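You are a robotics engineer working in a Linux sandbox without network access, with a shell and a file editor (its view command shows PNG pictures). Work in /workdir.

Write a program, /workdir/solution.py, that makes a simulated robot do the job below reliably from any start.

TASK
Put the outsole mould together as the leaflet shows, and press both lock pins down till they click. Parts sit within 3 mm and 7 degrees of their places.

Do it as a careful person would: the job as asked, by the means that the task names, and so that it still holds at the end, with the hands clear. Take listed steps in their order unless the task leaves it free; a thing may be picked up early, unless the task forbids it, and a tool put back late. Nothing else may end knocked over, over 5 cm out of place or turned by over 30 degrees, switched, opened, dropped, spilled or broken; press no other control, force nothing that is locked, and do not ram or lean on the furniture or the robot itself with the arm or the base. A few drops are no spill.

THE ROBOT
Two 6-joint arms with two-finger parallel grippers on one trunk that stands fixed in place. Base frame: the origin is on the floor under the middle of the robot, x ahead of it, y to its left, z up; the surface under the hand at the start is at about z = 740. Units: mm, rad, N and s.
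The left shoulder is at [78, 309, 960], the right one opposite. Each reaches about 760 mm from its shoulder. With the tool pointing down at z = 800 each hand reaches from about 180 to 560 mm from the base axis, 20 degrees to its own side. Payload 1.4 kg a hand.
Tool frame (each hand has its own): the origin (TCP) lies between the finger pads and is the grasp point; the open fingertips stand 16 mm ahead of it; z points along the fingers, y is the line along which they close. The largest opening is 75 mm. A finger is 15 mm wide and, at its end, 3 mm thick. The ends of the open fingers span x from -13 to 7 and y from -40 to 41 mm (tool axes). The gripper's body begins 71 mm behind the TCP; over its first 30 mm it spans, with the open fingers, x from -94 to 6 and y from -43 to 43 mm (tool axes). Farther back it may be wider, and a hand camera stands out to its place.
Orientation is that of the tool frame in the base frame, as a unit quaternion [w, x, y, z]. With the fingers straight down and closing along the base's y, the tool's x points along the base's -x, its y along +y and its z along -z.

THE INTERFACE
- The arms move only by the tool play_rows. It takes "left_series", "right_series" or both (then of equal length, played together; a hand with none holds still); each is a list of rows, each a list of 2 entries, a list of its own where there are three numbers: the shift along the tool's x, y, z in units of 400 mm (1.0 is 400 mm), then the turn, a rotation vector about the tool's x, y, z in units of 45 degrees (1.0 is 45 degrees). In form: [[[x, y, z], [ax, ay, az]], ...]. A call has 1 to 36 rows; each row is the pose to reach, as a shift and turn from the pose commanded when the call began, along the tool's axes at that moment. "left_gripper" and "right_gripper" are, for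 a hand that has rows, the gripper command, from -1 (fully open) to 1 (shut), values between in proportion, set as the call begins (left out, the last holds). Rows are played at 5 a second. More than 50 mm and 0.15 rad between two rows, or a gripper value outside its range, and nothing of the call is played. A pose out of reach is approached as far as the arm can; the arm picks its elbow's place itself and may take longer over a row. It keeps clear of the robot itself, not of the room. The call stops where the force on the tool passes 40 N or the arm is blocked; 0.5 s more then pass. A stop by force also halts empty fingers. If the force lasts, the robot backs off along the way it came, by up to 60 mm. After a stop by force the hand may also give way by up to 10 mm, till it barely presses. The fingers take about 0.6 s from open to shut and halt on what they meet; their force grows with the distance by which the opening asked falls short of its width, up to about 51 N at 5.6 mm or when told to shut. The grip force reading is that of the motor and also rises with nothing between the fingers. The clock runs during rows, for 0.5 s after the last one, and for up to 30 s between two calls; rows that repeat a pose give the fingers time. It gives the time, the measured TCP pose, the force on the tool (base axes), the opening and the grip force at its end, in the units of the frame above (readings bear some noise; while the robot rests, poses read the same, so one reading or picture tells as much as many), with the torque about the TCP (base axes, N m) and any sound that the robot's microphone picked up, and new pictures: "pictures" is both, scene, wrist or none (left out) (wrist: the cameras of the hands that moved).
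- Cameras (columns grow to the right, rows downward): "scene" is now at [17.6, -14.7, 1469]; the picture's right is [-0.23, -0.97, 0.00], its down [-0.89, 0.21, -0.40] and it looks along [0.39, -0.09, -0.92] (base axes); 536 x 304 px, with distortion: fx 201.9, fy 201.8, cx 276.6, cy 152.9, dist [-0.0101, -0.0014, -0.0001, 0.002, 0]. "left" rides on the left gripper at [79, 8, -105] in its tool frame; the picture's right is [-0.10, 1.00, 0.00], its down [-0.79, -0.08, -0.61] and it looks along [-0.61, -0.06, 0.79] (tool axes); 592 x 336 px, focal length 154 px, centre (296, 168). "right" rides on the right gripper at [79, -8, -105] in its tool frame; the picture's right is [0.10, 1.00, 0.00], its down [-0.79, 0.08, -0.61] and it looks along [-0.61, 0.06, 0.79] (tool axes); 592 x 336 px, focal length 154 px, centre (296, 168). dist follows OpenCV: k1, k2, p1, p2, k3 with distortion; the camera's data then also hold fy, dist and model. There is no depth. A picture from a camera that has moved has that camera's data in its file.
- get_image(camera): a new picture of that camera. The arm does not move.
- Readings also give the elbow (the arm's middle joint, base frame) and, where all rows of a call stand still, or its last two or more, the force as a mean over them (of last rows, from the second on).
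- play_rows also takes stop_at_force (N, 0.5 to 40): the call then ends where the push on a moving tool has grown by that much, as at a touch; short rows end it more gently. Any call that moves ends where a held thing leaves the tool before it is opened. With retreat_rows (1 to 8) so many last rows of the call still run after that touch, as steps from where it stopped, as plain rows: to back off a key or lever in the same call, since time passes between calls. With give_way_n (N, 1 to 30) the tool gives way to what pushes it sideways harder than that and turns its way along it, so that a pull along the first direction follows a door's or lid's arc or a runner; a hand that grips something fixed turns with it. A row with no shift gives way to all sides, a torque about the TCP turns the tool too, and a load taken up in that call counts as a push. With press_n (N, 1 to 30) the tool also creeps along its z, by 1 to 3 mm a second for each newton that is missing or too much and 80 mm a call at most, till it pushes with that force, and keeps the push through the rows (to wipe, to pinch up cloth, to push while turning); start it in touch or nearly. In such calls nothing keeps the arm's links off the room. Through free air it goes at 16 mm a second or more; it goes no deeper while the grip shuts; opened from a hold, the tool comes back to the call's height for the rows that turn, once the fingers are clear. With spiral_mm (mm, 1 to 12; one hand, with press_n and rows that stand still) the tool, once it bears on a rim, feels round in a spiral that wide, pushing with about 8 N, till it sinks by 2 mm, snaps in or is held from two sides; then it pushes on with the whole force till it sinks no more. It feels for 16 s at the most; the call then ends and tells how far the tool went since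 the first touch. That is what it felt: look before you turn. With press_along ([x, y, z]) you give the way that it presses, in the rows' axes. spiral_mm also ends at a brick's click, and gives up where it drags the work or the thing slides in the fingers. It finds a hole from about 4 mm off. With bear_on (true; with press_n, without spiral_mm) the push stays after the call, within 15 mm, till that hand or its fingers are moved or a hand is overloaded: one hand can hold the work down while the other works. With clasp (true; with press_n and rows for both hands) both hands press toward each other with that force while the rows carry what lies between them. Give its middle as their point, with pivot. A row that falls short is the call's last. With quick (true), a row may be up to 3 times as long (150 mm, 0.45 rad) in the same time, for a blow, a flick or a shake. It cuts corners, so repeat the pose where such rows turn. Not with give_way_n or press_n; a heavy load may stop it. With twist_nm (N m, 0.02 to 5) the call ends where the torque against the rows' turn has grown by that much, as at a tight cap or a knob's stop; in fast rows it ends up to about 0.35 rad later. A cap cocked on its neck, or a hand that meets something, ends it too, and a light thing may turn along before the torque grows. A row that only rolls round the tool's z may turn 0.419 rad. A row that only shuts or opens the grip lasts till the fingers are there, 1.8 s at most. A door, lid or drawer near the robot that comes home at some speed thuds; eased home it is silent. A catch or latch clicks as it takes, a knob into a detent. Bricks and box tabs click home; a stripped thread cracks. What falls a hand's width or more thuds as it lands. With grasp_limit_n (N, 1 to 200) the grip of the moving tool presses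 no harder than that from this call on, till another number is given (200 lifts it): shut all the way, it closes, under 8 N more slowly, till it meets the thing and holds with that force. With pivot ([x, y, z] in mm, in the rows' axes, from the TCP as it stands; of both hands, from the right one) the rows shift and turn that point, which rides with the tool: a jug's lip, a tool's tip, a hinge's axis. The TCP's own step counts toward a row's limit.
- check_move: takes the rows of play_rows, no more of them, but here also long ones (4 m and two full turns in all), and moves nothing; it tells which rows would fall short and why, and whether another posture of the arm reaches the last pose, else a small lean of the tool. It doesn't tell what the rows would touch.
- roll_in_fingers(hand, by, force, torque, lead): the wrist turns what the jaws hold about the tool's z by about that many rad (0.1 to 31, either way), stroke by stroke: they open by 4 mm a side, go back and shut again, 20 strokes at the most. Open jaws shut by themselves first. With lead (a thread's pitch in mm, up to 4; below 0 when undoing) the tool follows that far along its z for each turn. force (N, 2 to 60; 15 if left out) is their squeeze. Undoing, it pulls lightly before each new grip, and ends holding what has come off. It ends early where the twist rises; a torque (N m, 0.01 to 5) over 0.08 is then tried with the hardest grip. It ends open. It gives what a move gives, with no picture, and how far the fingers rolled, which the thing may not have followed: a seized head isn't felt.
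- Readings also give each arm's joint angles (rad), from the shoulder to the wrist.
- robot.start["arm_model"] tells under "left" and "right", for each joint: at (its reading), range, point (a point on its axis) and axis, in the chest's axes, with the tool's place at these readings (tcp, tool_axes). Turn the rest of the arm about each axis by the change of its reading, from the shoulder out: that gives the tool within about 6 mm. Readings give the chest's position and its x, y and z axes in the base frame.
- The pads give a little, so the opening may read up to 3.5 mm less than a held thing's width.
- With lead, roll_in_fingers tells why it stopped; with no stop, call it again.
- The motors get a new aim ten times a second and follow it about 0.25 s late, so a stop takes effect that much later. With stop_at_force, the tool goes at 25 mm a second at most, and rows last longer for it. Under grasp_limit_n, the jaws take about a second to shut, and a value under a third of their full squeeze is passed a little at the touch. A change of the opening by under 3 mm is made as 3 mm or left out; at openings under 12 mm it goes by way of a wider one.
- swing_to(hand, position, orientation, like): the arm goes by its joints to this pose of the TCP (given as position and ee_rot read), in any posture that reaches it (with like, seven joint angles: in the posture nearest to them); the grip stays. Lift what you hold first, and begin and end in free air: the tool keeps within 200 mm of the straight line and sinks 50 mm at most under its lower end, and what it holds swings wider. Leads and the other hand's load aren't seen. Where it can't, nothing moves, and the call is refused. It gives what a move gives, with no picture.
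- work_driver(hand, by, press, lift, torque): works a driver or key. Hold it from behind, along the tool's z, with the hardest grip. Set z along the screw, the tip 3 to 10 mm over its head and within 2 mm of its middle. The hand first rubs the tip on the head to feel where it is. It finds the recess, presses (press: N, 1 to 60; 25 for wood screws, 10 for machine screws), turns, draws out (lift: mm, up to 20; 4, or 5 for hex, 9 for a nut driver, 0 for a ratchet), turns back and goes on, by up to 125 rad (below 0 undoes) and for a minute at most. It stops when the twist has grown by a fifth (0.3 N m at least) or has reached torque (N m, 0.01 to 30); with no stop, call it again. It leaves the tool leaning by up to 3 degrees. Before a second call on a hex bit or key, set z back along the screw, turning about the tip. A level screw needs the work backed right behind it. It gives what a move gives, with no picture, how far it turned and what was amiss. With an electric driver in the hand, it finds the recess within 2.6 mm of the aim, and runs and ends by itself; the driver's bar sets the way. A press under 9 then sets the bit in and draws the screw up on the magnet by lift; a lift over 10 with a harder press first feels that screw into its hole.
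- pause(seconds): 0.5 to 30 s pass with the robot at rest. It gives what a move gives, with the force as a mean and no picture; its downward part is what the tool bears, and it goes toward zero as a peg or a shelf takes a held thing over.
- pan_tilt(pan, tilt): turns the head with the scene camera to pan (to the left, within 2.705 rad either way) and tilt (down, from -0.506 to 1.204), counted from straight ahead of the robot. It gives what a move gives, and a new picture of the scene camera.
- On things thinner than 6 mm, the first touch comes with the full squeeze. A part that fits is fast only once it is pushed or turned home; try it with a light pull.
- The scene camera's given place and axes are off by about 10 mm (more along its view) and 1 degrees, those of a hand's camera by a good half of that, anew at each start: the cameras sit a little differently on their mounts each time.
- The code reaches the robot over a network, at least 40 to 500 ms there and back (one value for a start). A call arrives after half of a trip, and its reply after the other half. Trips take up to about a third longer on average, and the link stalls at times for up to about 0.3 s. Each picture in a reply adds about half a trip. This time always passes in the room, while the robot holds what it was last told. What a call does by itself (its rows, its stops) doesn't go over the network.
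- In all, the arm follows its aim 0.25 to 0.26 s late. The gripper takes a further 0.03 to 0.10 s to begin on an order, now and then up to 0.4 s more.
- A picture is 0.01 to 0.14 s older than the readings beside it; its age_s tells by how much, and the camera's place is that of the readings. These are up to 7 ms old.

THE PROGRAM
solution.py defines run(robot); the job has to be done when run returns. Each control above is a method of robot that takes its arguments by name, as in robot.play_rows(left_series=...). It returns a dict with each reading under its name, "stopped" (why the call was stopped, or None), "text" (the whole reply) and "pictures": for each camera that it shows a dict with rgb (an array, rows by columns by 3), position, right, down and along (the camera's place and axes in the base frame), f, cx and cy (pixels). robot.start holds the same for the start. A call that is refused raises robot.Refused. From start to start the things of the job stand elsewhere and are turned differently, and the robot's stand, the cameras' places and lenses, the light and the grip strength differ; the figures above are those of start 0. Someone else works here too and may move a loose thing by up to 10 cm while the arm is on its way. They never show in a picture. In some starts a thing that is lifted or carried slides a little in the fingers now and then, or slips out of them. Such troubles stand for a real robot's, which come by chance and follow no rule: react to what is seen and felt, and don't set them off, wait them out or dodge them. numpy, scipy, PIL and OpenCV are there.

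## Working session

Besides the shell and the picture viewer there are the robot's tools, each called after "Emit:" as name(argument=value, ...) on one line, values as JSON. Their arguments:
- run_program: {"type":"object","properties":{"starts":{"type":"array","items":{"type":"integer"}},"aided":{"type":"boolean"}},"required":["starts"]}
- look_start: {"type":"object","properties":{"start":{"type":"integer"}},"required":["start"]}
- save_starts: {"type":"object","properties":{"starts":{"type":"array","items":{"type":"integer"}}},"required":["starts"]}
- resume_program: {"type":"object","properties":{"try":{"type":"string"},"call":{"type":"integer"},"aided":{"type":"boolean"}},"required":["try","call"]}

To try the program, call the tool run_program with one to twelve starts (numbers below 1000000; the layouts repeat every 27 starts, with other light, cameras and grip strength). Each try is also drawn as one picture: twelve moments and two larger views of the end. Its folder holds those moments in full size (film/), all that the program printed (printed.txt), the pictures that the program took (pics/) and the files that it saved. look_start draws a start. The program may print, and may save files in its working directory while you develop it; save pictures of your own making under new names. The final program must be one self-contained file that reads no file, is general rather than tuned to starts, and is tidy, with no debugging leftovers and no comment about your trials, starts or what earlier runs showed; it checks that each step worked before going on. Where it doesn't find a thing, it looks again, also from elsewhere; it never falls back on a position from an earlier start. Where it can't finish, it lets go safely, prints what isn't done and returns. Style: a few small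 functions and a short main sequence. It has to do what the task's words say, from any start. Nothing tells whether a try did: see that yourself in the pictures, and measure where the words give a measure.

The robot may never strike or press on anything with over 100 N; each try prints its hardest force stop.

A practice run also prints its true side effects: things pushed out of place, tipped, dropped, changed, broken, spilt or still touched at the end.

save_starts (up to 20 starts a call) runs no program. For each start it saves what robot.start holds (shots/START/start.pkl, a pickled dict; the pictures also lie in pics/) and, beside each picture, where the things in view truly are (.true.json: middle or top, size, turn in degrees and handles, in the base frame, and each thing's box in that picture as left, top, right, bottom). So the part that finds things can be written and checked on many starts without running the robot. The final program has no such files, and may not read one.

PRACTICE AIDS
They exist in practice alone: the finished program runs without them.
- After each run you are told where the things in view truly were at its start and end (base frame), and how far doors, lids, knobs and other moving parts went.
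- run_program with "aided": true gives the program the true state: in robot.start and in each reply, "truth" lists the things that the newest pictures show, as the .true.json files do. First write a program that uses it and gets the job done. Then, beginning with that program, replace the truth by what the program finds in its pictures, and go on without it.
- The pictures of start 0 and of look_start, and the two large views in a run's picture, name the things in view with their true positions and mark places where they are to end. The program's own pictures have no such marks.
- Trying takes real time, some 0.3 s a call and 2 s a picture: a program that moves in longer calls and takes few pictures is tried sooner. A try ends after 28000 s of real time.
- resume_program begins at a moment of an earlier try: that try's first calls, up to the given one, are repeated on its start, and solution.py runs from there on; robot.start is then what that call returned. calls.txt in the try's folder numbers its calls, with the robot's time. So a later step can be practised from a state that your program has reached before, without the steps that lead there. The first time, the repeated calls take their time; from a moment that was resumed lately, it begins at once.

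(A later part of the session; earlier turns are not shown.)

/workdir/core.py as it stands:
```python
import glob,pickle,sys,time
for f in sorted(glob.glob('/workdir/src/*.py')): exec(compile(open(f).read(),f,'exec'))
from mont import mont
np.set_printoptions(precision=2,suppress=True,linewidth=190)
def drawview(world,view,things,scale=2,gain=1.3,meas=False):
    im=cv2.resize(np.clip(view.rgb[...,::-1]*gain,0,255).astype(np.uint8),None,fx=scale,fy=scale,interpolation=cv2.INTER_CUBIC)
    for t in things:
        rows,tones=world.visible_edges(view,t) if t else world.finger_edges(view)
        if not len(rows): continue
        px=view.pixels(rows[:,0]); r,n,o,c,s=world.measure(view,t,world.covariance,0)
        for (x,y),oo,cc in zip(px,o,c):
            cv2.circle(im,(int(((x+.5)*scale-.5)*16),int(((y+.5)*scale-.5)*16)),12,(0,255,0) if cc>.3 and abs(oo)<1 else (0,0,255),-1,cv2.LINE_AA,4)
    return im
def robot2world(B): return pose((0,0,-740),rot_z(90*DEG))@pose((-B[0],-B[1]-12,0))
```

```bash
cd /workdir && cat src/80_skills.py src/90_main.py
```

```text
# ---------------------------------------------------------------- picking and fitting

# A seat is a place on another part. The part meets it entry mm higher up. half is half the width of
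# what goes in, or below zero that of a hole which goes over a peg. Along x, apart points away from a
# neighbour, and snug to the end of the pocket against which the part is to lie; it may be lowered short
# of its place by so many mm. A lock pin's place is where its lock stops it until it is pressed.
Seat = collections.namedtuple('Seat', 'name on place entry half apart snug short', defaults=(0, 0, 0))
SEATS = [
    Seat('stamp', 'base', (*STAMP_AT, 15.5), 7.5, 5.6),
    Seat('arch', 'base', (np.mean(PLATE_X['arch']), 0, POCKET_FLOOR), 13.5, -6.8),
    Seat('heel', 'base', (np.mean(PLATE_X['heel']), 0, POCKET_FLOOR), 5, 22, apart=-1, snug=-1),
    Seat('toe', 'base', (np.mean(PLATE_X['toe']), 0, POCKET_FLOOR), 5, 28, snug=1, short=4),
    Seat('ball', 'base', (np.mean(PLATE_X['ball']), 0, POCKET_FLOOR), 5, 28, apart=1),
    Seat('filler', 'heel', (0, 0, 16), 8, -3.2, snug=-1),
    Seat('guide pin', 'base', (GUIDE_X, 0, 12), 16, 4.9),
    Seat('guide pin', 'base', (-GUIDE_X, 0, 12), 16, 4.9),
    Seat('frame', 'base', (0, 0, BASE_TOP), 40, -5.6),
    Seat('lid', 'base', (0, 0, 50), 18, -5.6),
    Seat('bush', 'lid', (BUSH_X, 0, 0.5), 7.5, 4.8),
    Seat('vent', 'lid', (VENT_X[1], 0, 0.5), 7.5, 3.1),
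    Seat('vent', 'lid', (VENT_X[0], 0, 0.5), 7.5, 3.1),
    Seat('lock pin', 'lid', (LOCK_X, 0, -7), 15, 3.4),
    Seat('lock pin', 'lid', (-LOCK_X, 0, -7), 15, 3.4)]
STOPPED_TIP, LOCKED_TIP = 35, 16
ALONG_X, ALONG_Y = np.eye(3)[:2]
AT_GRIP = np.array([0.5, 0.4, 0.3, 0.7 * DEG, 0.7 * DEG, 2 * DEG])
IN_HAND = np.array([0.1, 0.1, 0.1, 0.3 * DEG, 0.1 * DEG, 0.2 * DEG])
AT_RELEASE = np.array([1.5, 1.5, 2, 2.5 * DEG, 2.5 * DEG, 1.5 * DEG])
IN_SEAT = np.array([0.6, 0.6, 0.2, 0.003, 0.003, 0.006])
IN_PLAY = np.array([1, 1, 0.1, 0.002, 0.002, 0.008])
PUSH = 3.5


def entering(seat, goal, way, lean, shift):
    """The pose of a part that leans towards a way with its low edge at the seat's mouth, shifted from there."""
    pivot = goal[:3, 3] + seat.half * way + seat.entry * UP
    return pose(pivot + shift, rotation(np.cross(UP, way) * lean)) @ pose(-pivot) @ raised(goal, seat.entry)


def view_line(tool):
    """The level direction in which the hand's camera looks."""
    return unit(np.cross(tool[:3, 1], UP))


class Fitter(Cell):
    """Picks parts up and fits them."""

    def __init__(self, robot):
        super().__init__(robot)
        self.fitted, self.locked, self.origin = {}, set(), None

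    def place_of(self, seat):
        return self.named(seat.on)[0].pose @ pose(seat.place)

    def goal_of(self, seat, stance):
        return pose(self.place_of(seat)[:3, 3] - seat.short * seat.snug * ALONG_X, stance[:3, :3])

    def loosen(self):
        """Allows for the play that the lid, with all that is in it, has on the guide pins."""
        for seat, thing in self.fitted.items():
            if 'lid' in (seat.name, seat.on):
                self.doubt(thing, IN_PLAY)

    def home_in(self, arm, target, tolerance, looks=3):
        """Moves and looks until the tool stands this near to the pose that target gives."""
        def miss():
            return norm(twist_between(arm.tool(), target())[:3] * (1, 1, 0.4))

        for _ in range(looks):
            for _ in range(4):
                arm.glide(target())
                if miss() < tolerance or miss() > 9:
                    break
            self.look(arm)
            if miss() < tolerance + 0.5:
                break
        if miss() > 6:
            raise Trouble(f'something is in the way of the {arm.name} hand')

    def pick(self, thing, hold):
        arm, turn = hold.arm, inverse(thing.pose) @ hold.start

        def tool(height):
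            return raised(thing.pose @ turn @ hold.grip, height)

        doubted = thing in self.suspects
        self.travel(arm, tool(35), hold.opening)
        view = self.look(arm)
        if thing.name in self.fallen and thing.name in ('vent', 'bush'):
            self.check_ends(view, thing)
        if 0 <= view.shares[thing] < 0.25:
            self.suspects.add(thing)
            self.fallen |= {thing.name} if doubted else set()
            raise Trouble(f'the {thing.name} is not where it was')
        self.home_in(arm, lambda: tool(18), 1.5)
        self.home_in(arm, lambda: tool(0), 1.2, 2)
        arm.squeeze()
        if abs(arm.width + 1 - hold.width) > 4 or arm.width < EMPTY:
            arm.grip(max(arm.width + 10, hold.opening))
            self.doubt(thing, AT_RELEASE)
            raise Trouble(f'the {thing.name} is not between the fingers')
        thing.pose = self.origin = thing.pose @ turn
        self.hand_over(thing, arm)
        off = thing.pose @ hold.grip
        thing.pose = pose((0, -off[1, 3], 0)) @ thing.pose
        self.doubt(thing, AT_GRIP * (1 + 6 * norm(turn[:2, 2])))
        self.look(arm)
        arm.glide(raised(arm.tool(), 30))
        self.check_load(arm)

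    def check_ends(self, view, thing):
        """Sees whether a part that fell has its head at the other end, which shows only from the side."""
        axis, head = thing.pose[:3, 2], thing.prisms[0]
        if abs(axis @ unit(thing.pose[:3, 3] - view.camera[:3, 3])) < 0.7:
            flips = [thing.pose @ pose(UP * (head.top + end), rot_x(math.pi)) for end in (0, head.bottom)]
            self.reconsider(view, thing, [(flip, ABOUT) for flip in flips], max(view.shares[thing] + 0.25, 0.5))
        if axis @ thing.pose[:3, 2] < 0:
            self.suspects.discard(thing)
            raise Trouble(f'the {thing.name} lies the other way round')

    def check_load(self, arm):
        """Sees from each camera at hand whether the held part has slid down or swung between the pads."""
        thing = arm.load
        slide = np.r_[-arm.tool()[2, :3], 0, 0, 0]
        swing = carried_twist(pose((0, 0, 10)), thing.pose) @ (0, 0, 0, 0, (2 if self.watchers else 0.5) * DEG, 0)
        slip = np.c_[0.4 * slide, swing, np.diag(IN_HAND)]
        self.doubt(thing, slip)
        view = self.picture((self.watchers or [arm])[0])
        if 0 <= self.look(view.arm, view).shares[thing] < 0.75:
            guesses = [(nudged(thing.pose, far * slide), 4 * slip) for far in (0, -5, 5, 10)] + [(thing.pose, 12 * slip)]
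            self.reconsider(view, thing, guesses, 0.42 + 0.72 * view.shares[thing])
        if self.watchers:
            self.look(arm)

    def ways_in(self, arm, seat, goal, line, full):
        """The directions along a line in which the held part may be drawn into a seat, best first, each with its lean."""
        grip, found = inverse(arm.load.pose), []

        def cost(way, lean):
            tools = np.array([entering(seat, goal, way, lean, way * along - 2 * UP) @ grip for along in (-8, 3)])
            return arm.strain(tools).max() - 5 * min(hand_clearance(tools, {arm.width}, self.standing()), 0)

        for way in (line, -line):
            found.append(min(((cost(way, full * share) + 12 * (1 - share), way, full * share) for share in (1, 0.7, 0.4)),
                             key=lambda option: option[0]))
        found.sort(key=lambda option: option[0])
        return [option[1:] for option in found if option[0] <= found[0][0] + 8]

    def hover(self, arm, tool, watched):
        """Brings the held part close over its seat; tool gives the pose for a height over the seat's mouth."""
        self.loosen()
        if norm(twist_between(arm.tool(), tool(12))[:2]) > 25:
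            self.travel(arm, tool(28))
            self.check_load(arm)
        if watched:
            self.watch(arm)
        arm.glide(tool(13))
        arm.settle_aim()
        self.check_load(arm)
        self.home_in(arm, lambda: tool(3), 1, 2)

    def slip_between(self, arm, seat, stance, shift, attempt):
        """Tips the held plate, slides it down along one neighbour, and rights it between the two."""
        slot = seat._replace(entry=arm.load.prisms[0].top, half=arm.load.extent[0])
        sides = sorted(self.ways_in(arm, slot, stance, ALONG_X, 12 * DEG), key=lambda option: option[0][0])
        side, tip = sides[attempt // 2 % len(sides)]

        def tool(gap, up, lean=tip):
            where = entering(slot, self.goal_of(seat, stance), side, lean, shift - gap * side + up * UP)
            return where @ inverse(arm.load.pose)

        self.hover(arm, lambda up: tool(5, up), attempt)
        arm.creep(tool(5, -4), 1.5, (2, 3, 0.8))
        push = 1.5 * side - 2 * UP
        arm.urge([(tool(1, -6), 0 * UP, 4), (tool(-1, -9), push, 5), (tool(-1, -9, 0), push, 7)])

    def feel_in(self, arm, seat, stance, way, lean, aside, attempt):
        """Leans the held part, draws its low edge over the seat until it catches, and rights it."""
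        back, apart = -min(abs(seat.half) + 3.5, 8), seat.apart * ALONG_X

        def tool(along, up, leaning=1, gap=0):
            shift = way * along + np.cross(UP, way) * aside + UP * up + apart * gap
            return entering(seat, self.goal_of(seat, stance), way, lean * leaning, shift) @ inverse(arm.load.pose)

        if seat.name == 'ball':
            self.slip_between(arm, seat, stance, back * way, attempt)
        else:
            self.hover(arm, lambda up: tool(back, up, gap=4), attempt or seat.name == 'lid')
        down, drag = -PUSH * UP - 1.5 * apart, 0.6 * PUSH * way
        arm.urge([(tool(back, 2), -apart, 2 + 2 * abs(seat.apart)), (tool(back, -1), down, 3), (tool(3, -2), down + drag, 12)])
        arm.urge([(arm.tool(), down + drag, 1), (tool(0, -3, 0), down + 0.5 * drag, 5), (tool(0, -5, 0), -PUSH * UP, 3)])

    def sink(self, arm, seat, goal):
        """Pushes the held part down into its seat, rocking it where it sticks; tells whether it went in."""
        thing = arm.load

        def offset():
            return thing.where()[:3, 3] - goal[:3, 3]

        def tool(shift, turn=0):
            return pose(shift) @ goal @ pose(axes=rot_z(turn)) @ inverse(thing.pose)

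        for _ in range(8):
            height = offset()[2]
            if norm(offset()[:2]) > 9 or height < 0.5:
                break
            arm.urge([(arm.tool(), -PUSH * UP, 1), (tool(UP * max(height - 12, -2)), -PUSH * UP, 6)])
            if offset()[2] > max(height - 3, 1):
                height = offset()[2]
                arm.urge([(tool(1.5 * way + UP * (height - 1), way[0] * DEG), 2.5 * (way - UP), 4)
                          for way in (ALONG_Y, -ALONG_Y, ALONG_X, -ALONG_X)] + [(tool(UP * (height - 3)), -PUSH * UP, 4)])
                if offset()[2] > height - 3:
                    break
        arm.settle_aim()
        self.check_load(arm)
        return norm(offset()[:2]) < 9 and offset()[2] < max(seat.entry - 10, seat.entry / 2)

    @staticmethod
    def push_snug(arm, seat):
        """Slides the held part to the end of its seat, with the fingertips raised over the pocket's rim."""
        lift = np.clip(BASE_TOP + 2.5 - moved(arm.tool(), FINGER_CORNERS)[:, 2].min(), 0, 2.5)
        arm.creep(raised(arm.tool(), lift), 1.5, (4, 4, 0.8))
        snug = pose((3 + seat.short) * seat.snug * ALONG_X) @ arm.tool()
        arm.urge([(arm.tool(), 0 * UP, 1), (snug, seat.snug * (1 + seat.short / 4) * ALONG_X, 4 + seat.short)])
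        arm.settle_aim()

    def insert(self, arm, seat, stance):
        """Feels the held part into its seat; the other hand watches the lid, and any part that missed once.

        Into a round seat it is drawn along the camera's view, in which places are least well known.
        """
        line = view_line(stance @ inverse(arm.load.pose)) if seat.name in (*ROUND, 'arch') else ALONG_Y
        lean = math.copysign(min(12 * DEG, 1.75 / abs(seat.half)), seat.half)
        for attempt, aside in enumerate((0, 0, 0, 0) if seat.name in ('heel', 'ball') else (0, 0, 0, 1.5, -1.5, -1.5, 1.5)):
            ways = self.ways_in(arm, seat, stance, line, lean)
            self.feel_in(arm, seat, stance, *ways[attempt % len(ways)], aside, attempt)
            if self.sink(arm, seat, self.goal_of(seat, stance)):
                break
            arm.glide(raised(arm.tool(), self.place_of(seat)[2, 3] + seat.entry + 13 - arm.load.where()[2, 3]))
        else:
            raise Trouble(f'the {seat.name} does not go in')
        if seat.snug:
            self.push_snug(arm, seat)
        if seat.name == 'lid':
            self.steer(arm, lambda: raised(self.place_of(seat), 3))
            self.set_down(arm, self.place_of(seat), 2)

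    def steer(self, arm, target):
        """Moves and looks until the held part stands in the pose that target gives."""
        thing = arm.load
        for _ in range(3):
            arm.glide(target() @ inverse(thing.pose), 4)
            arm.creep(target() @ inverse(thing.pose), 2.5, (0.9, 0.9, 2.5))
            self.check_load(arm)
            miss = twist_between(thing.where(), target())
            if norm(miss[:2]) < 1.5 and norm(miss[3:5]) < 2 * DEG:
                break

    def set_down(self, arm, where, push):
        """Lowers the held part straight down to a pose; gives the height over it at which it was held up."""
        return -arm.creep(where @ inverse(arm.load.pose), push, (9, 9, 0.6))[2]

    def thread(self, arm, seat, stance):
        """Lowers a part upright into its hole in the lid."""
        def over_hole(height):
            return pose((*self.place_of(seat)[:2, 3], LID_TOP + height), stance[:3, :3])

        self.loosen()
        self.travel(arm, over_hole(22) @ inverse(arm.load.pose))
        self.watch(arm)
        self.check_load(arm)
        for _ in range(4):
            self.steer(arm, lambda: over_hole(5))
            if self.set_down(arm, over_hole(-7), 3) < 2.5:
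                break
            self.loosen()
        else:
            raise Trouble(f'the {seat.name} does not go in')
        if seat.name == 'lock pin':
            self.centre_lid(arm, seat, stance)

    def centre_lid(self, arm, seat, stance):
        """Shifts the lid by the lock pin that stands in it, until its hole is over the one in the base.

        The lock snatches the falling pin into line, and a lid that is jerked along throws its vents out.
        """
        for _ in range(7):
            self.loosen()
            self.check_load(arm)
            off = ((self.place_of(seat) + arm.load.where())[:2, 3]) / 2 - seat.place[:2]
            if norm(off) < 0.55:
                break
            where = pose((*(seat.place[:2] - 0.4 * unit(off)), LID_TOP - 7), stance[:3, :3])
            arm.creep(where @ inverse(arm.load.pose), 2.5, (0.55, 0.55, 2))

    def put_down(self, arm, where):
        def tool(height):
            return raised(where, height) @ inverse(arm.load.pose)

        self.travel(arm, tool(20))
        arm.settle_aim()
        self.check_load(arm)
        arm.urge([(tool(0), np.zeros(3), 5), (tool(-1.5), -1.5 * UP, 3)])
        arm.settle_aim()

    def release(self, arm):
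        thing = arm.load
        self.hand_over(thing, None)
        arm.grip(min(arm.width + 8, OPEN))
        self.doubt(thing, AT_RELEASE)
        arm.glide(raised(arm.tool(), 30))
        arm.settle_aim()
        views = [self.look(eye) for eye in (*self.watchers, arm)]
        self.eyes.append((views[-1].camera[:3, 3], thing.top()))
        if 0 <= max(view.shares[thing] for view in views) < 0.3:
            self.fallen.add(thing.name)
            self.suspects.add(thing)

    def recover(self):
        """Gets the working hand empty and clear after a step that failed."""
        arm, thing = self.arm, self.arm.load
        arm.read(arm.robot.pause(seconds=1))
        if thing and arm.width < EMPTY:
            self.hand_over(thing, None)
            self.fallen.add(thing.name)
            self.forget(thing)
        arm.settle_aim()
        arm.glide(raised(arm.tool(), max(110 - arm.tool()[2, 3], 10)))
        if arm.load:
            rest = pose(axes=thing.where()[:3, :3])
            rest = pose(axes=rot_z(heading(rest))) if rest[2, 2] > 0.8 else rest
            spots = list(free_spots(self, thing, raised(rest, -moved(rest, thing.corners)[:, 2].min())))
            spots = [self.origin] if moved(self.origin, thing.corners)[:, 2].min() < 5 else spots
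            if not spots:
                raise Trouble(f'there is no room to put the {thing.name} down')
            self.put_down(arm, min(spots, key=lambda where: arm.strain(where @ inverse(thing.pose))))
            self.release(arm)
            if thing.name in self.fallen:
                self.suspects.add(thing)

    def attempt(self, step, *arguments):
        """Gives the result of a step, or None, with the hand empty and clear again, if it fails."""
        with contextlib.suppress(Trouble):
            return step(*arguments)
        self.arm.failures.append(self.arm.angles)
        for _ in range(2):
            with contextlib.suppress(Trouble):
                return self.recover()
        return self.recover()

    def plan(self, thing, seat):
        """The hold for the next leg of a part's way to a seat; a like seat or the table may serve for a new grip."""
        start, goal = Site(self, thing, thing.pose), Site(self, thing, self.place_of(seat), seat)
        hold = first_hold(start, [], goal)
        if not hold or hold.cost > 12:
            twins = [Site(self, thing, self.place_of(twin), twin) for twin in SEATS if twin.name == seat.name
                     and twin is not seat and twin not in self.fitted and seat.name in RACK_SEATS]
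            hold = first_hold(start, twins, goal)
            if not hold or seat.name not in RACK_SEATS:
                spots = free_spots(self, thing, rests(thing.name)[0])
                hold = first_hold(start, [Site(self, thing, where) for where in spots], goal)
        return hold

    def drag(self, thing):
        """Presses the side of the shut fingertips on a part that no hand can take, and draws it to a better place."""
        def tool(end, height):
            return raised(thing.pose @ end, height)

        arm, shift, *ends = best_stroke(self, thing)
        first, last = inverse(thing.pose) @ ends
        self.travel(arm, tool(first, 25), 0)
        self.look(arm)
        self.home_in(arm, lambda: tool(first, 6), 2)
        down, along = -5 * UP, 2 * unit(shift)
        arm.urge([(tool(first, -2), 0 * UP, 4), (tool(first, -3), down, 3), (tool(last, -3), down + along, 22)])
        arm.settle_aim()
        arm.glide(raised(arm.tool(), 25))
        thing.pose = pose(0.7 * shift) @ thing.pose

    def is_seated(self, thing, seat):
        """Tells whether a part lies in its seat; where it seems not to, it is looked at from further sides."""
        wide, high, askew = (5, 5.5, 10 * DEG) if thing.name == 'lock pin' else (3.2, 2.2, 6 * DEG)
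        self.loosen()
        for _ in range(3):
            self.doubt(thing, ABOUT)
            view = self.look_at(thing.top(), 130 + thing.extent[0] / 2)
            self.reconsider(view, thing, [(self.place_of(seat), ABOUT)], max(view.shares[thing] + 0.1, 0.3))
            twist = twist_between(self.place_of(seat), thing.pose)
            upright = thing.pose[2, 2] > math.cos(askew) and (thing.name in ROUND or abs(twist[5]) < askew)
            if view.shares[thing] > 0.2 and norm(twist[:2]) < wide and twist[2] < high and upright:
                return True
        return False

    def press(self, seat):
        """Presses a lock pin with the shut fingertips, held as upright as the reach allows; tells whether it clicked."""
        def tool(axes, over, tip):
            return pose((*over[:2], tip + pin.prisms[0].top) - axes @ FINGERTIP, axes)

        pin = self.fitted[seat]
        options = [(arm, hand_axes(arm.bearing(pin.top()), pitch * DEG), pitch)
                   for arm in self.arms for pitch in range(10, 50, 2)]
        arm, axes, _ = min(options, key=lambda option: option[0].strain(tool(option[1], seat.place, 60)) + 1.5 * option[2])
        self.travel(arm, tool(axes, seat.place, 62), 0)
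        arm.settle_aim()
        self.doubt(pin, 2 * ABOUT)
        self.look(arm)
        self.home_in(arm, lambda: tool(axes, (pin.top() + seat.place) / 2, pin.pose[2, 3] + 8), 1)
        arm.heard = ''
        with contextlib.suppress(Trouble):
            arm.urge([(tool(axes, (pin.top() + seat.place) / 2, pin.pose[2, 3] - 1), 0 * UP, 5)])
            arm.bear_down(tool(axes, seat.place, STOPPED_TIP))
        arm.settle_aim()
        arm.glide(tool(axes, seat.place, 55))
        pin.pose = pose((*seat.place[:2], LOCKED_TIP if arm.heard_click() else STOPPED_TIP))
        return arm.heard_click()

    def loose(self, names):
        return [thing for thing in self.things if thing.name in names and thing not in self.fitted.values()]

    def search_seats(self, name):
        """Looks whether a part that fell has gone into a seat for its kind, in the rack or in the mould."""
        for where in self.rack_places(name) + [self.place_of(seat) for seat in SEATS if seat.name == name]:
            if name in self.missing and all(norm((thing.pose - where)[:2, 3]) > 10 for thing in self.named(name)):
                thing = self.add(name, where, IN_RACK)
                if self.look_at(thing.top(), 140 + thing.extent[0] / 2).shares[thing] > 0.45:
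                    self.missing.remove(name)
                else:
                    self.remove(thing)

    def locate(self, seat):
        """Finds the part for a seat afresh, as it may have been moved or mistaken for a like one."""
        def nearest():
            return min(self.loose([seat.name]), key=lambda thing: norm(thing.pose[:2, 3] - self.place_of(seat)[:2, 3]))

        doubtful, wanted = set(self.suspects), [seat.name]
        if self.loose([seat.name]) and seat.name not in RACK_SEATS:
            doubtful.add(nearest())
        for thing in self.loose([seat.name for seat in SEATS]):
            on_table = moved(thing.pose, thing.corners)[:, 2].min() < 5
            if thing in doubtful and on_table or thing in self.suspects and thing.name == seat.name in self.fallen:
                self.forget(thing)
                wanted.append(thing.name)
        for _ in range(4):
            if seat.name in self.fallen:
                self.attempt(self.search_seats, seat.name)
            self.survey(wanted)
            if 'stamp' in self.missing:
                self.attempt(self.peek, 'stamp')
            if self.loose([seat.name]):
                return nearest()
            wanted = [seat.name]
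            for thing in self.loose(LOOSE['green'] if seat.name in LOOSE['green'] else []):
                self.forget(thing)
        raise Trouble(f'the {seat.name} is not to be found')

    def carry(self, thing, seat):
        """Takes a part to its seat, or one leg of the way."""
        hold = self.plan(thing, seat)
        if not hold:
            return self.drag(thing)
        self.pick(thing, hold)
        if hold.seat:
            (self.thread if seat.on == 'lid' else self.insert)(hold.arm, hold.seat, hold.goal)
        else:
            self.put_down(hold.arm, hold.goal)
        self.release(hold.arm)

    def accept(self, thing, seat):
        """Counts a part as fitted if it is seen to lie in its seat."""
        near = norm((thing.pose - self.place_of(seat))[:2, 3]) < 15
        if near and thing.pose[2, 2] > 0.8 and self.is_seated(thing, seat):
            self.fitted[seat] = thing
            if seat.name != 'lock pin':
                thing.pose = self.place_of(seat)
                self.doubt(thing, IN_SEAT, afresh=True)

    def bring(self, thing, seat):
        self.accept(thing, seat)
        if seat not in self.fitted:
            self.carry(thing, seat)
            self.accept(thing, seat)

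    def fit(self, seat):
        for arm in self.arms:
            arm.failures = []
        for _ in range(10):
            self.attempt(self.bring, self.locate(seat), seat)
            if seat in self.fitted:
                return
        raise Trouble(f'the {seat.name} is not in its place')

    def mend(self):
        """Looks whether the parts in the lid are still there, and puts back any that was shaken out."""
        for seat in SEATS:
            if seat.on == 'lid' and seat.name != 'lock pin':
                thing = self.fitted[seat]
                if not self.is_seated(thing, seat):
                    self.fallen.add(thing.name)
                    self.forget(self.fitted.pop(seat))
                    self.fit(seat)

    def lock(self, seat):
        for _ in range(4):
            if self.attempt(self.press, seat):
                return self.locked.add(seat)
        raise Trouble('a lock pin does not click')


# ---------------------------------------------------------------- the job

LOCKS = [seat for seat in SEATS if seat.name == 'lock pin']


def assemble(cell):
    cell.get_ready()
    for seat in SEATS:
        cell.fit(seat)
    cell.mend()
    for seat in LOCKS:
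        cell.lock(seat)
    cell.mend()


def run(robot):
    cell = Fitter(robot)
    try:
        assemble(cell)
    except Trouble as trouble:
        unfitted = [seat.name for seat in SEATS if seat not in cell.fitted]
        print(f'Not finished, as {trouble}. Not in place: {", ".join(unfitted) or "nothing"}. '
              f'Lock pins not pressed home: {len(LOCKS) - len(cell.locked)}.')
        with contextlib.suppress(Trouble):
            cell.recover()
    with contextlib.suppress(Trouble):
        cell.park(cell.arm)
```

```bash
cd /workdir && cat res.py; cat mk.sh; cat dev/full.py; cat t_blk.py; python3 t_blk.py '084_*' | cut -c1-220
```

```text
# res.py run key [seats expr] : builds solution.py that resumes at a check point
import pickle,sys,base64,zlib,os,numpy as np
run,key=sys.argv[1],eval(sys.argv[2]); n,S=pickle.load(open(f'/workdir/runs/{run}/check.pkl','rb'))[key]
if S.get('base') is None:
    st,L=pickle.load(open(f'/workdir/runs/{run}/log.pkl','rb'))
    for o in [st]+[l[2] for l in L]:
        t=o.get('truth') or []
        b=[x for x in (t['things'] if isinstance(t,dict) else t) if x['name']=='pouring bush']
        if b: S['base']=np.array([b[0]['centre'][0]+104,b[0]['centre'][1]-324.7,740]); break
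body=sys.argv[3] if len(sys.argv)>3 else '[c.fit(s) for s in SEATS if s not in c.fitted]; c.park(c.arm)'
open('/workdir/dev/res.py','w').write(f"import base64,zlib\ndef main(robot):\n    c=restore(robot,pickle.loads(zlib.decompress(base64.b64decode({base64.b64encode(zlib.compress(pickle.dumps(S)))!r}))))\n    {body}\n")
os.system('/workdir/mk.sh '+os.environ.get('X','')+' dev/res.py'); L=pickle.load(open(f'/workdir/runs/{run}/log.pkl','rb'))[1]
print('resume',run,'at call',len(open(f'/workdir/runs/{run}/calls.txt').readlines())-sum('refused' not in l[2] for l in L[n:]))
#!/bin/bash
cd /workdir; cat src/*.py dev/hook.py "$@" > solution.py; python3 -m py_compile solution.py
main=real_run
from core import *
import glob,re,sys
np.set_printoptions(precision=3,suppress=True,linewidth=200)
for run in sorted(glob.glob('runs/'+sys.argv[1])):
    K=pickle.load(open(run+'/kin.pkl','rb')); st,L=pickle.load(open(run+'/log.pkl','rb'))
    out=open(run+'/out.txt').read().split('\n')
    spans=[]; 
    for l in out:
        m=re.match(r'\[(\d+)\] == press(ed)? ',l)
        if m: spans.append(int(m[1]))
    for a,b in zip(spans[::2],spans[1::2]):
        rows=[]
        ks=[k for k in K if a<k[0]<=b]
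        for i,k in enumerate(ks):
            n,name,aim0,ang,F,_,t=k
            if L[n-1][0]!='play_rows': continue
            ser=L[n-1][1].get(name+'_series')
            if not ser: continue
            T0=chain(aim0)[0]; s=ser[-1]; T=T0@pose(np.array(s[0])*400,rotation(np.array(s[1])*45*DEG))
            aim=joint_angles(T); tw=twist_between(chain(ang)[0],T)
            if norm(tw[:3])>35: rows.append(f"{n}{'STOP' if L[n-1][2]['stopped'] else ''}{'snap' if 'heard' in L[n-1][2]['text'] else ''}: d{norm(tw[:3]):.0f} r{norm(tw[3:]):.2f} q{np.round((aim-ang)[1:4],2)} F{F[2]:.0f}")
        T=chain(ang)[0]
        print(run[-7:],a,name,'pitch',round(math.degrees(math.acos(-T[2,2]))),'reach',round(norm(T[:2,3])),' | '.join(rows[-4:]))
start30 1003 right pitch 25 reach 552 1012: d48 r0.12 q[0.06 0.03 0.03] F11 | 1013: d58 r0.17 q[0.06 0.04 0.06] F9 | 1014: d67 r0.19 q[0.08 0.03 0.08] F12 | 1015snap: d87 r0.25 q[0.1  0.06 0.09] F16
start30 1018 left pitch 33 reach 602 1030: d63 r0.19 q[0.05 0.04 0.1 ] F8 | 1031: d76 r0.22 q[0.07 0.05 0.1 ] F10 | 1032: d101 r0.28 q[0.1  0.06 0.12] F14 | 1033STOP: d141 r0.40 q[0.13 0.08 0.19] F1
start30 1036 left pitch 35 reach 600 1045: d40 r0.11 q[0.03 0.03 0.05] F5 | 1046: d63 r0.18 q[0.05 0.04 0.09] F8 | 1047: d86 r0.25 q[0.08 0.04 0.13] F9 | 1048STOP: d126 r0.36 q[0.11 0.08 0.17] F1
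start30 1051 left pitch 36 reach 601 1061: d42 r0.12 q[0.03 0.03 0.06] F3 | 1062: d67 r0.20 q[0.05 0.05 0.1 ] F7 | 1063: d92 r0.27 q[0.07 0.06 0.14] F10 | 1064STOP: d117 r0.35 q[0.09 0.07 0.18] F1
start30 1067 left pitch 36 reach 602 1075: d36 r0.10 q[0.03 0.02 0.05] F4 | 1076: d73 r0.19 q[0.08 0.03 0.08] F12 | 1077: d84 r0.24 q[0.07 0.05 0.12] F12 | 1078STOP: d116 r0.34 q[0.1  0.07 0.18] F0
start39 766 right pitch 31 reach 578 778: d62 r0.17 q[0.07 0.04 0.07] F11 | 779: d91 r0.25 q[0.11 0.05 0.09] F13 | 780: d100 r0.28 q[0.11 0.06 0.11] F16 | 781snap: d115 r0.33 q[0.12 0.07 0.14] F16
start39 784 left pitch 10 reach 495 799: d52 r0.12 q[ 0.08  0.05 -0.  ] F14 | 800: d70 r0.15 q[ 0.11  0.05 -0.01] F18 | 801: d67 r0.17 q[0.1  0.05 0.02] F15 | 802snap: d80 r0.20 q[0.12 0.06 0.02] F20
start56 1260 left pitch 25 reach 550 1271: d79 r0.21 q[0.1  0.06 0.06] F16 | 1272: d88 r0.24 q[0.1  0.07 0.07] F16 | 1273: d97 r0.27 q[0.11 0.07 0.09] F16 | 1274snap: d110 r0.31 q[0.13 0.08 0.1 ] F19
start56 1277 left pitch 14 reach 451 1290: d50 r0.11 q[ 0.08  0.04 -0.01] F14 | 1291: d60 r0.15 q[0.09 0.05 0.  ] F17 | 1292snap: d62 r0.18 q[0.09 0.05 0.04] F15
start58 807 right pitch 11 reach 497 820: d43 r0.08 q[ 0.07  0.03 -0.02] F12 | 821: d51 r0.13 q[0.07 0.05 0.01] F13 | 822: d75 r0.20 q[0.11 0.05 0.04] F18 | 823snap: d74 r0.20 q[0.11 0.06 0.04] F17
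start58 826 left pitch 25 reach 555 840: d109 r0.30 q[0.13 0.07 0.1 ] F20 | 841: d132 r0.35 q[0.16 0.08 0.1 ] F25 | 842: d139 r0.38 q[0.17 0.09 0.11] F26 | 843STOP: d170 r0.45 q[0.22 0.11 0.12] F6
start58 846 left pitch 25 reach 556 860: d81 r0.23 q[0.09 0.05 0.08] F11 | 861: d109 r0.30 q[0.13 0.06 0.1 ] F20 | 862: d115 r0.33 q[0.13 0.08 0.12] F19 | 863snap: d125 r0.37 q[0.15 0.07 0.15] F20
start60 807 right pitch 15 reach 511 819: d43 r0.11 q[0.06 0.03 0.01] F10 | 820: d58 r0.15 q[0.08 0.04 0.03] F11 | 821snap: d62 r0.16 q[0.09 0.04 0.03] F14
start60 824 left pitch 22 reach 537 837: d43 r0.09 q[ 0.07  0.02 -0.  ] F9 | 838: d47 r0.11 q[0.07 0.03 0.01] F9 | 839: d63 r0.16 q[0.08 0.04 0.03] F12 | 840snap: d68 r0.17 q[0.09 0.05 0.03] F14
start62 787 right pitch 6 reach 433 804: d66 r0.14 q[ 0.12  0.06 -0.04] F22 | 805: d76 r0.17 q[ 0.13  0.07 -0.03] F25 | 806: d82 r0.18 q[ 0.15  0.07 -0.04] F26 | 807snap: d77 r0.18 q[ 0.13  0.07 -0.02] F25
start62 810 left pitch 12 reach 426 822: d47 r0.11 q[ 0.08  0.04 -0.01] F15 | 823: d44 r0.12 q[0.07 0.04 0.01] F13 | 824snap: d58 r0.15 q[0.09 0.05 0.01] F17
start65 900 right pitch 23 reach 548 916: d103 r0.29 q[0.13 0.06 0.1 ] F17 | 917: d126 r0.35 q[0.15 0.09 0.11] F22 | 918: d133 r0.38 q[0.17 0.08 0.13] F22 | 919snap: d143 r0.41 q[0.18 0.09 0.14] F26
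start65 922 left pitch 13 reach 503 936: d47 r0.14 q[0.06 0.04 0.04] F8 | 937: d61 r0.18 q[0.08 0.05 0.05] F14 | 938: d74 r0.23 q[0.1  0.05 0.08] F15 | 939snap: d78 r0.24 q[0.1  0.06 0.08] F13
start69 1047 right pitch 15 reach 511 1061: d75 r0.19 q[0.11 0.05 0.03] F16 | 1062: d83 r0.22 q[0.11 0.07 0.04] F18 | 1063: d94 r0.26 q[0.13 0.07 0.05] F20 | 1064snap: d105 r0.29 q[0.15 0.08 0.06] F22
start69 1067 left pitch 21 reach 536 1082: d97 r0.27 q[0.12 0.07 0.08] F18 | 1083: d106 r0.31 q[0.13 0.08 0.11] F17 | 1084: d119 r0.35 q[0.15 0.08 0.12] F23 | 1085snap: d128 r0.38 q[0.16 0.08 0.14] F23
```

```bash
cd /workdir && cat src/10_geometry.py src/20_shapes.py
```

```text
"""Assembles the outsole mould as its leaflet shows and presses both lock pins home.

All places are in the mould's frame: the origin lies on the table under the middle of the base,
x runs from heel to toe, y away from the robot and z up. Units are mm and rad.

The hand cameras are the only measure of place. Known shapes are fitted to the edges in every
picture, and one Kalman filter keeps both the parts' poses and the errors of each arm.
"""
import collections
import contextlib
import functools
import itertools
import math

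import cv2
import numpy as np
from scipy.interpolate import CubicSpline
from scipy.spatial.transform import Rotation

DEG = math.pi / 180
UP = np.array([0.0, 0.0, 1.0])
norm = np.linalg.norm


class Trouble(Exception):
    """A step did not work."""


# ---------------------------------------------------------------- geometry

def rot_x(a):
    c, s = math.cos(a), math.sin(a)
    return np.array([[1, 0, 0], [0, c, -s], [0, s, c]])


def rot_y(a):
    c, s = math.cos(a), math.sin(a)
    return np.array([[c, 0, s], [0, 1, 0], [-s, 0, c]])


def rot_z(a):
    c, s = math.cos(a), math.sin(a)
    return np.array([[c, -s, 0], [s, c, 0], [0, 0, 1]])


def rotation(vector):
    return cv2.Rodrigues(np.array(vector, float))[0]


def rotation_vector(matrix):
    return Rotation.from_matrix(matrix).as_rotvec()


def pose(place=(0, 0, 0), axes=np.eye(3)):
    matrix = np.eye(4)
    matrix[:3, :3], matrix[:3, 3] = axes, place
    return matrix


def inverse(matrix):
    return pose(-matrix[:3, :3].T @ matrix[:3, 3], matrix[:3, :3].T)


def moved(matrix, points):
    return np.asarray(points) @ matrix[:3, :3].T + matrix[:3, 3]


def nudged(matrix, twist):
    """The pose shifted by twist[:3] and turned about its own origin by twist[3:]."""
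    return pose(matrix[:3, 3] + twist[:3], rotation(twist[3:]) @ matrix[:3, :3])


def twist_between(start, end):
    return np.r_[end[:3, 3] - start[:3, 3], rotation_vector(end[:3, :3] @ start[:3, :3].T)]


def carried_twist(frame, other):
    """The matrix that gives the twist of another frame which rides on the first."""
    matrix = np.eye(6)
    matrix[:3, 3:] = np.cross(np.eye(3), other[:3, 3] - frame[:3, 3]).T
    return matrix


def raised(matrix, height):
    return pose(UP * height) @ matrix


def heading(matrix, axis=0):
    return math.atan2(matrix[1, axis], matrix[0, axis])


def wrapped(angle):
    return (angle + math.pi) % (2 * math.pi) - math.pi


def unit(vectors):
    return vectors / np.maximum(norm(vectors, axis=-1, keepdims=True), 1e-9)


def hand_axes(yaw, pitch):
    """Fingers down, closing level, and leaning by pitch towards the heading yaw."""
    return rot_z(yaw) @ rot_y(-pitch) @ np.diag([-1.0, 1.0, -1.0])


# ---------------------------------------------------------------- arm kinematics

JOINTS = [(rot_z, 2, (20, 0, 0)), (rot_y, 1, (0, 0, 264)), (rot_y, 1, (245, 0, 60)),
          (rot_y, 1, (74, 0, 0)), (rot_z, 2, (35.3, 0, 0)), (rot_x, 0, (131, 0, -44))]
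FLANGE = rot_y(90 * DEG)
JOINT_LOW = np.array([-1.5, -0.3, -1.15, -1.535, -1.535, -2.059])
JOINT_HIGH = np.array([1.5, 2.059, 1.483, 1.535, 1.535, 2.059])


def chain(angles):
    """The tool's pose from the shoulder, and each joint's axis and a point on it."""
    place, axes, pivots, spindles = np.zeros(3), np.eye(3), [], []
    for angle, (turn, axis, link) in zip(angles, JOINTS):
        pivots.append(place)
        spindles.append(axes[:, axis])
        axes = axes @ turn(angle)
        place = place + axes @ link
    return pose(place, axes @ FLANGE), np.array(spindles), np.array(pivots)


def jacobian(angles):
    tool, spindles, pivots = chain(angles)
    return np.vstack([np.cross(spindles, tool[:3, 3] - pivots).T, spindles.T])


def joint_angles(tools):
    """The joint angles for tool poses given from the shoulder; the arm is stretched if they are too far."""
    x, y, up = np.moveaxis(tools[..., :3, 3] - tools[..., :3, :3] @ (44, 0, 166.3), -1, 0)
    swing, axes = np.arctan2(y, x), tools[..., :3, :3] @ FLANGE.T
    cos, sin = np.cos(swing)[..., None], np.sin(swing)[..., None]
    ahead, across = cos * axes[..., 0, :] + sin * axes[..., 1, :], cos * axes[..., 1, :] - sin * axes[..., 0, :]
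    dip = np.arctan2(-axes[..., 2, 0], ahead[..., 0])
    out, up = np.hypot(x, y) - 20 - 74 * np.cos(dip), up + 74 * np.sin(dip)
    forearm = math.hypot(245, 60)
    cosine = (out ** 2 + up ** 2 - 264 ** 2 - forearm ** 2) / (2 * 264 * forearm)
    bend = np.arccos(np.clip(cosine, -1, 1))
    shoulder = np.arctan2(out, up) - np.arctan2(forearm * np.sin(bend), 264 + forearm * cosine)
    elbow = bend - math.atan2(245, 60)
    return np.stack([swing, shoulder, elbow, dip - shoulder - elbow, np.arcsin(np.clip(across[..., 0], -1, 1)),
                     np.arctan2(-across[..., 2], across[..., 1])], -1)


def gravity_torques(angles):
    """Roughly what the arm's own weight asks of each joint, in N m."""
    tool, spindles, pivots = chain(angles)
    centres = np.vstack([(pivots[1:4] + pivots[2:5]) / 2, pivots[4], moved(tool, (-35, 0, -90))])
    weights = np.array([14.4, 9.6, 4.6, 3.9, 7.8])[:, None] * -UP / 1000
    return np.array([0] + [np.cross(centres[j - 1:] - pivots[j], weights[j - 1:]).sum(0) @ spindles[j]
                           for j in range(1, 6)])


# ---------------------------------------------------------------- shapes

def circle(radius, x=0.0, y=0.0):
    angles = np.linspace(0, 2 * math.pi, int(12 + 1.5 * radius), endpoint=False)
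    radius /= math.cos(angles[1] / 2)
    return np.c_[x + radius * np.cos(angles), y + radius * np.sin(angles)]


def rectangle(length, width, x=0.0, y=0.0):
    return np.array([[-1, -1], [1, -1], [1, 1], [-1, 1]]) * (length / 2, width / 2) + (x, y)


def subdivided(outline, step):
    ends = np.roll(outline, -1, 0)
    return np.vstack([np.linspace(a, b, int(norm(b - a) / step) + 1, endpoint=False)
                      for a, b in zip(outline, ends)])


class Prism:
    """An upright slab: a counter-clockwise outline with holes, between two heights.

    tone names its colour, and shows tells whether its whole silhouette or only its top stands out.
    """

    def __init__(self, outline, bottom, top, tone, holes=(), shows='silhouette'):
        self.outline = subdivided(outline, 5)
        self.holes = [subdivided(hole[::-1], 5) for hole in holes]
        self.bottom, self.top, self.tone, self.shows = bottom, top, tone, shows
        self.corner = outline.min(0) - 4
        solid = np.zeros(np.ceil((outline.max(0) + 4 - self.corner) * 4).astype(int)[::-1], np.uint8)
        loops = [np.round((loop - self.corner) * 64).astype(np.int32) for loop in [outline, *holes]]
        cv2.fillPoly(solid, loops, 1, shift=4)
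        self.volume = solid.sum() / 16 * (top - bottom)
        self.field = (cv2.distanceTransform(1 - solid, cv2.DIST_L2, 5)
                      - cv2.distanceTransform(solid, cv2.DIST_L2, 5)) / 4

    def distance(self, points):
        """How far the points lie outside the slab; below zero inside it."""
        cells = (points[..., :2] - self.corner) * 4
        inside = np.clip(cells, 0, np.array(self.field.shape[::-1]) - 1)
        column, row = np.moveaxis(np.round(inside).astype(int), -1, 0)
        beside = self.field[row, column] + norm(cells - inside, axis=-1) / 4
        over = np.maximum(points[..., 2] - self.top, self.bottom - points[..., 2])
        return np.where(np.minimum(beside, over) > 0, np.hypot(beside, over), np.maximum(beside, over))

    def hides(self, points, eye):
        """Which of the points this slab hides from the eye."""
        rays = eye - points
        low = np.r_[self.outline.min(0), self.bottom]
        high = np.r_[self.outline.max(0), self.top]
        crossings = (np.array([low, high])[:, None] - points) / np.where(np.abs(rays) < 1e-6, 1e-6, rays)
        enter, leave = np.maximum(crossings.min(0).max(1), 0), np.minimum(crossings.max(0).min(1), 1)
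        hidden = enter < leave
        steps = np.linspace(enter[hidden], leave[hidden], 14)[1:-1, :, None]
        hidden[hidden] = (self.distance(points[hidden] + steps * rays[hidden]) < -0.7).any(0)
        return hidden

    def edges(self, eye):
        """Points on the edges that the eye may see, with each edge's direction and outer side."""
        found = []
        for loop in [self.outline] + self.holes * int(eye[2] > self.top):
            ends = np.roll(loop, -1, 0)
            middles, along = (loop + ends) / 2, np.c_[unit(ends - loop), np.zeros(len(loop))]
            outward = np.cross(along, UP)
            facing = ((eye[:2] - middles) * outward[:, :2]).sum(1) > 0
            top = np.hstack([middles, np.full((len(loop), 1), self.top), along, outward])
            if loop is not self.outline:
                found.append(np.c_[top, np.ones(len(top))])
                continue
            if self.shows == 'top':
                rim = top[np.full(len(top), eye[2] > self.top)]
            else:
                top[:, 8] = 1
                bottom = np.hstack([middles, np.full((len(loop), 1), self.bottom), along, outward - UP])
                corners = np.flatnonzero(facing != np.roll(facing, 1))
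                sides = [[*loop[k], z, *UP, *(outward[k] + outward[k - 1])] for k in corners
                         for z in np.arange(self.bottom + 1.5, self.top - 1, max((self.top - self.bottom) / 8, 3))]
                rim = np.vstack([top[facing != (eye[2] > self.top)], bottom[facing != (eye[2] < self.bottom)],
                                 np.reshape(sides, (-1, 9))])
            found.append(np.c_[rim, np.zeros(len(rim))])
        return np.vstack(found)


def corner_points(prisms):
    return np.vstack([np.c_[prism.outline, np.full(len(prism.outline), z)]
                      for prism in prisms for z in (prism.bottom, prism.top)])


SOLE = np.array([
    (-75.8, 0), (-74.5, -7.5), (-70, -14.7), (-61.7, -20), (-50, -22.2), (-35, -21.8), (-20, -21.2),
    (-5, -22.3), (10, -25.8), (25, -29.7), (38, -30.8), (50, -30), (60, -27), (70, -19), (74.7, -10.8),
    (75.8, -3.3), (74.7, 4), (70, 13), (60, 22), (50, 27), (40, 29.5), (30, 30.3), (18.3, 29.7),
    (5, 27.3), (-10, 24.3), (-25, 23), (-35, 22.4), (-45, 22.6), (-55, 21.8), (-63.3, 18.8), (-70, 14.2),
    (-74.2, 7.5)]) * 0.993


def sole(grown):
    """The pocket's outline, grown by a margin."""
    loop = np.vstack([SOLE, SOLE[0]])
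    lengths = np.r_[0, np.cumsum(norm(np.diff(loop, axis=0), axis=1))]
    curve = CubicSpline(lengths, loop, bc_type='periodic')
    steps = np.linspace(0, lengths[-1], 110, endpoint=False)
    return curve(steps) + grown * unit(curve(steps, 1))[:, ::-1] * (1, -1)


def cut(outline, start, end):
    """The part of an outline between two values of x."""
    for limit, side in ((start, 1), (end, -1)):
        kept = []
        for a, b in zip(outline, np.roll(outline, -1, 0)):
            if side * (a[0] - limit) >= 0:
                kept.append(a)
            if (a[0] - limit) * (b[0] - limit) < 0:
                kept.append(a + (b - a) * (limit - a[0]) / (b[0] - a[0]))
        outline = np.array(kept)
    return outline


def eared_sole():
    """The outline of frame and lid: the sole with an ear for the pins at each end."""
    rim, ear = sole(7.3), 12.6
    angles = np.linspace(-90, 90, 11) * DEG
    tip = np.c_[119.3 + ear * np.cos(angles), ear * np.sin(angles)]
    near = cut(rim[:, ::-1], -99, -ear)[:, ::-1]
    far = cut(rim[:, ::-1], ear, 99)[:, ::-1]
    near, far = np.roll(near, -near[:, 0].argmin(), 0), np.roll(far, -far[:, 0].argmax(), 0)
    return np.vstack([near, tip, far, -tip])


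BASE_TOP, POCKET_FLOOR, LID_TOP, RACK_TOP = 28, 23, 58, 34
GUIDE_X, LOCK_X, BUSH_X, VENT_X, STAMP_AT = 94, 119, -36, (-66, 58), (-10.3, 1.1)
PLATE_X = {'heel': (-74.7, -30.2), 'arch': (-29.5, 7.2), 'ball': (7.9, 41.5), 'toe': (42.2, 74.7)}
RACK_SEATS = {'vent': (-129, -95), 'bush': (-55,), 'guide pin': (79, 119)}


def plate(name, holes=()):
    outline = cut(sole(-0.7), *PLATE_X[name])
    return Prism(outline - (np.mean(PLATE_X[name]), 0), 0, 14, 'green', holes)


PIN_HOLES = [circle(radius, side * x) for radius, x in ((5, GUIDE_X), (4, LOCK_X)) for side in (-1, 1)]
LID_HOLES = [circle(5.3, BUSH_X)] + [circle(3.6, x) for x in VENT_X]
SHAPES = {
    'base': [Prism(rectangle(297.8, 119.3), POCKET_FLOOR, BASE_TOP, 'pale', PIN_HOLES + [sole(0)], 'top'),
             Prism(rectangle(297.8, 119.3), 0, POCKET_FLOOR, None, PIN_HOLES + [circle(6.3, *STAMP_AT)])],
    'stamp': [Prism(circle(5.6), 0, 21, 'yellow')],
    'heel': [plate('heel'), Prism(circle(2.4), 16, 24, None), Prism(circle(5), 14, 16, None)],
    'arch': [plate('arch', [circle(6.8, 0.8, 1.1)])],
    'ball': [plate('ball')],
    'toe': [plate('toe')],
    'filler': [Prism(circle(12), 0, 10, 'brown', [circle(3.2)])],
    'frame': [Prism(eared_sole(), 0, 22, 'pale', PIN_HOLES + [sole(0)], 'top')],
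    'lid': [Prism(eared_sole(), 0, 8, 'pale', PIN_HOLES + LID_HOLES, 'top'),
            Prism(rectangle(36, 12.5, 4.2), 8, 30, 'dark')],
    'rack': [Prism(rectangle(300, 36), 0, RACK_TOP, 'brown', [circle(4, -9), circle(4, 37)])],
    'leaflet foot': [Prism(rectangle(425, 16, y=8), 0, 0.1, 'paper', shows='top')],
    'leaflet': [Prism(rectangle(430, 290, y=145), -150, 0, None)],
    'robot': [Prism(rectangle(100, 960, x=142), 0, 868, None)] + [Prism(circle(72, 60, y), 0, 1050, None) for y in (-300, 300)],
    'next workplace': [Prism(rectangle(200, 600), 0, 45, None)],
    'guide pin': [Prism(circle(4.9), 0, 55, 'steel')],
    'vent': [Prism(circle(6.5), 7, 19.5, 'copper'), Prism(circle(3.1), 0.5, 7, 'copper')],
    'bush': [Prism(circle(12), 7, 25.5, 'yellow'), Prism(circle(4.8), 0.5, 7, 'yellow')],
    'lock pin': [Prism(circle(10), 45, 60, 'red'), Prism(circle(3.4), 2, 45, 'steel')],
}
SHAPES['stocked rack'] = SHAPES['rack'] + [Prism(circle(12, *RACK_SEATS['bush']), RACK_TOP, RACK_TOP + 18.5, 'yellow')]
ROUND = ('stamp', 'filler', 'guide pin', 'vent', 'bush', 'lock pin')


def rests(name):
    """The ways in which a part may lie on the table, the usual one first, with its first prism over the origin."""
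    prism = SHAPES[name][0]
    lying = pose((-(prism.bottom + prism.top) / 2, 0, prism.outline[0, 0]), rot_y(90 * DEG))
    headlong = pose(UP * prism.top, rot_y(180 * DEG))
    return {'stamp': [pose(), lying], 'guide pin': [lying, pose()], 'lock pin': [lying, headlong],
            'vent': [lying, headlong, pose()], 'bush': [lying, headlong, pose()]}.get(name, [pose()])
```

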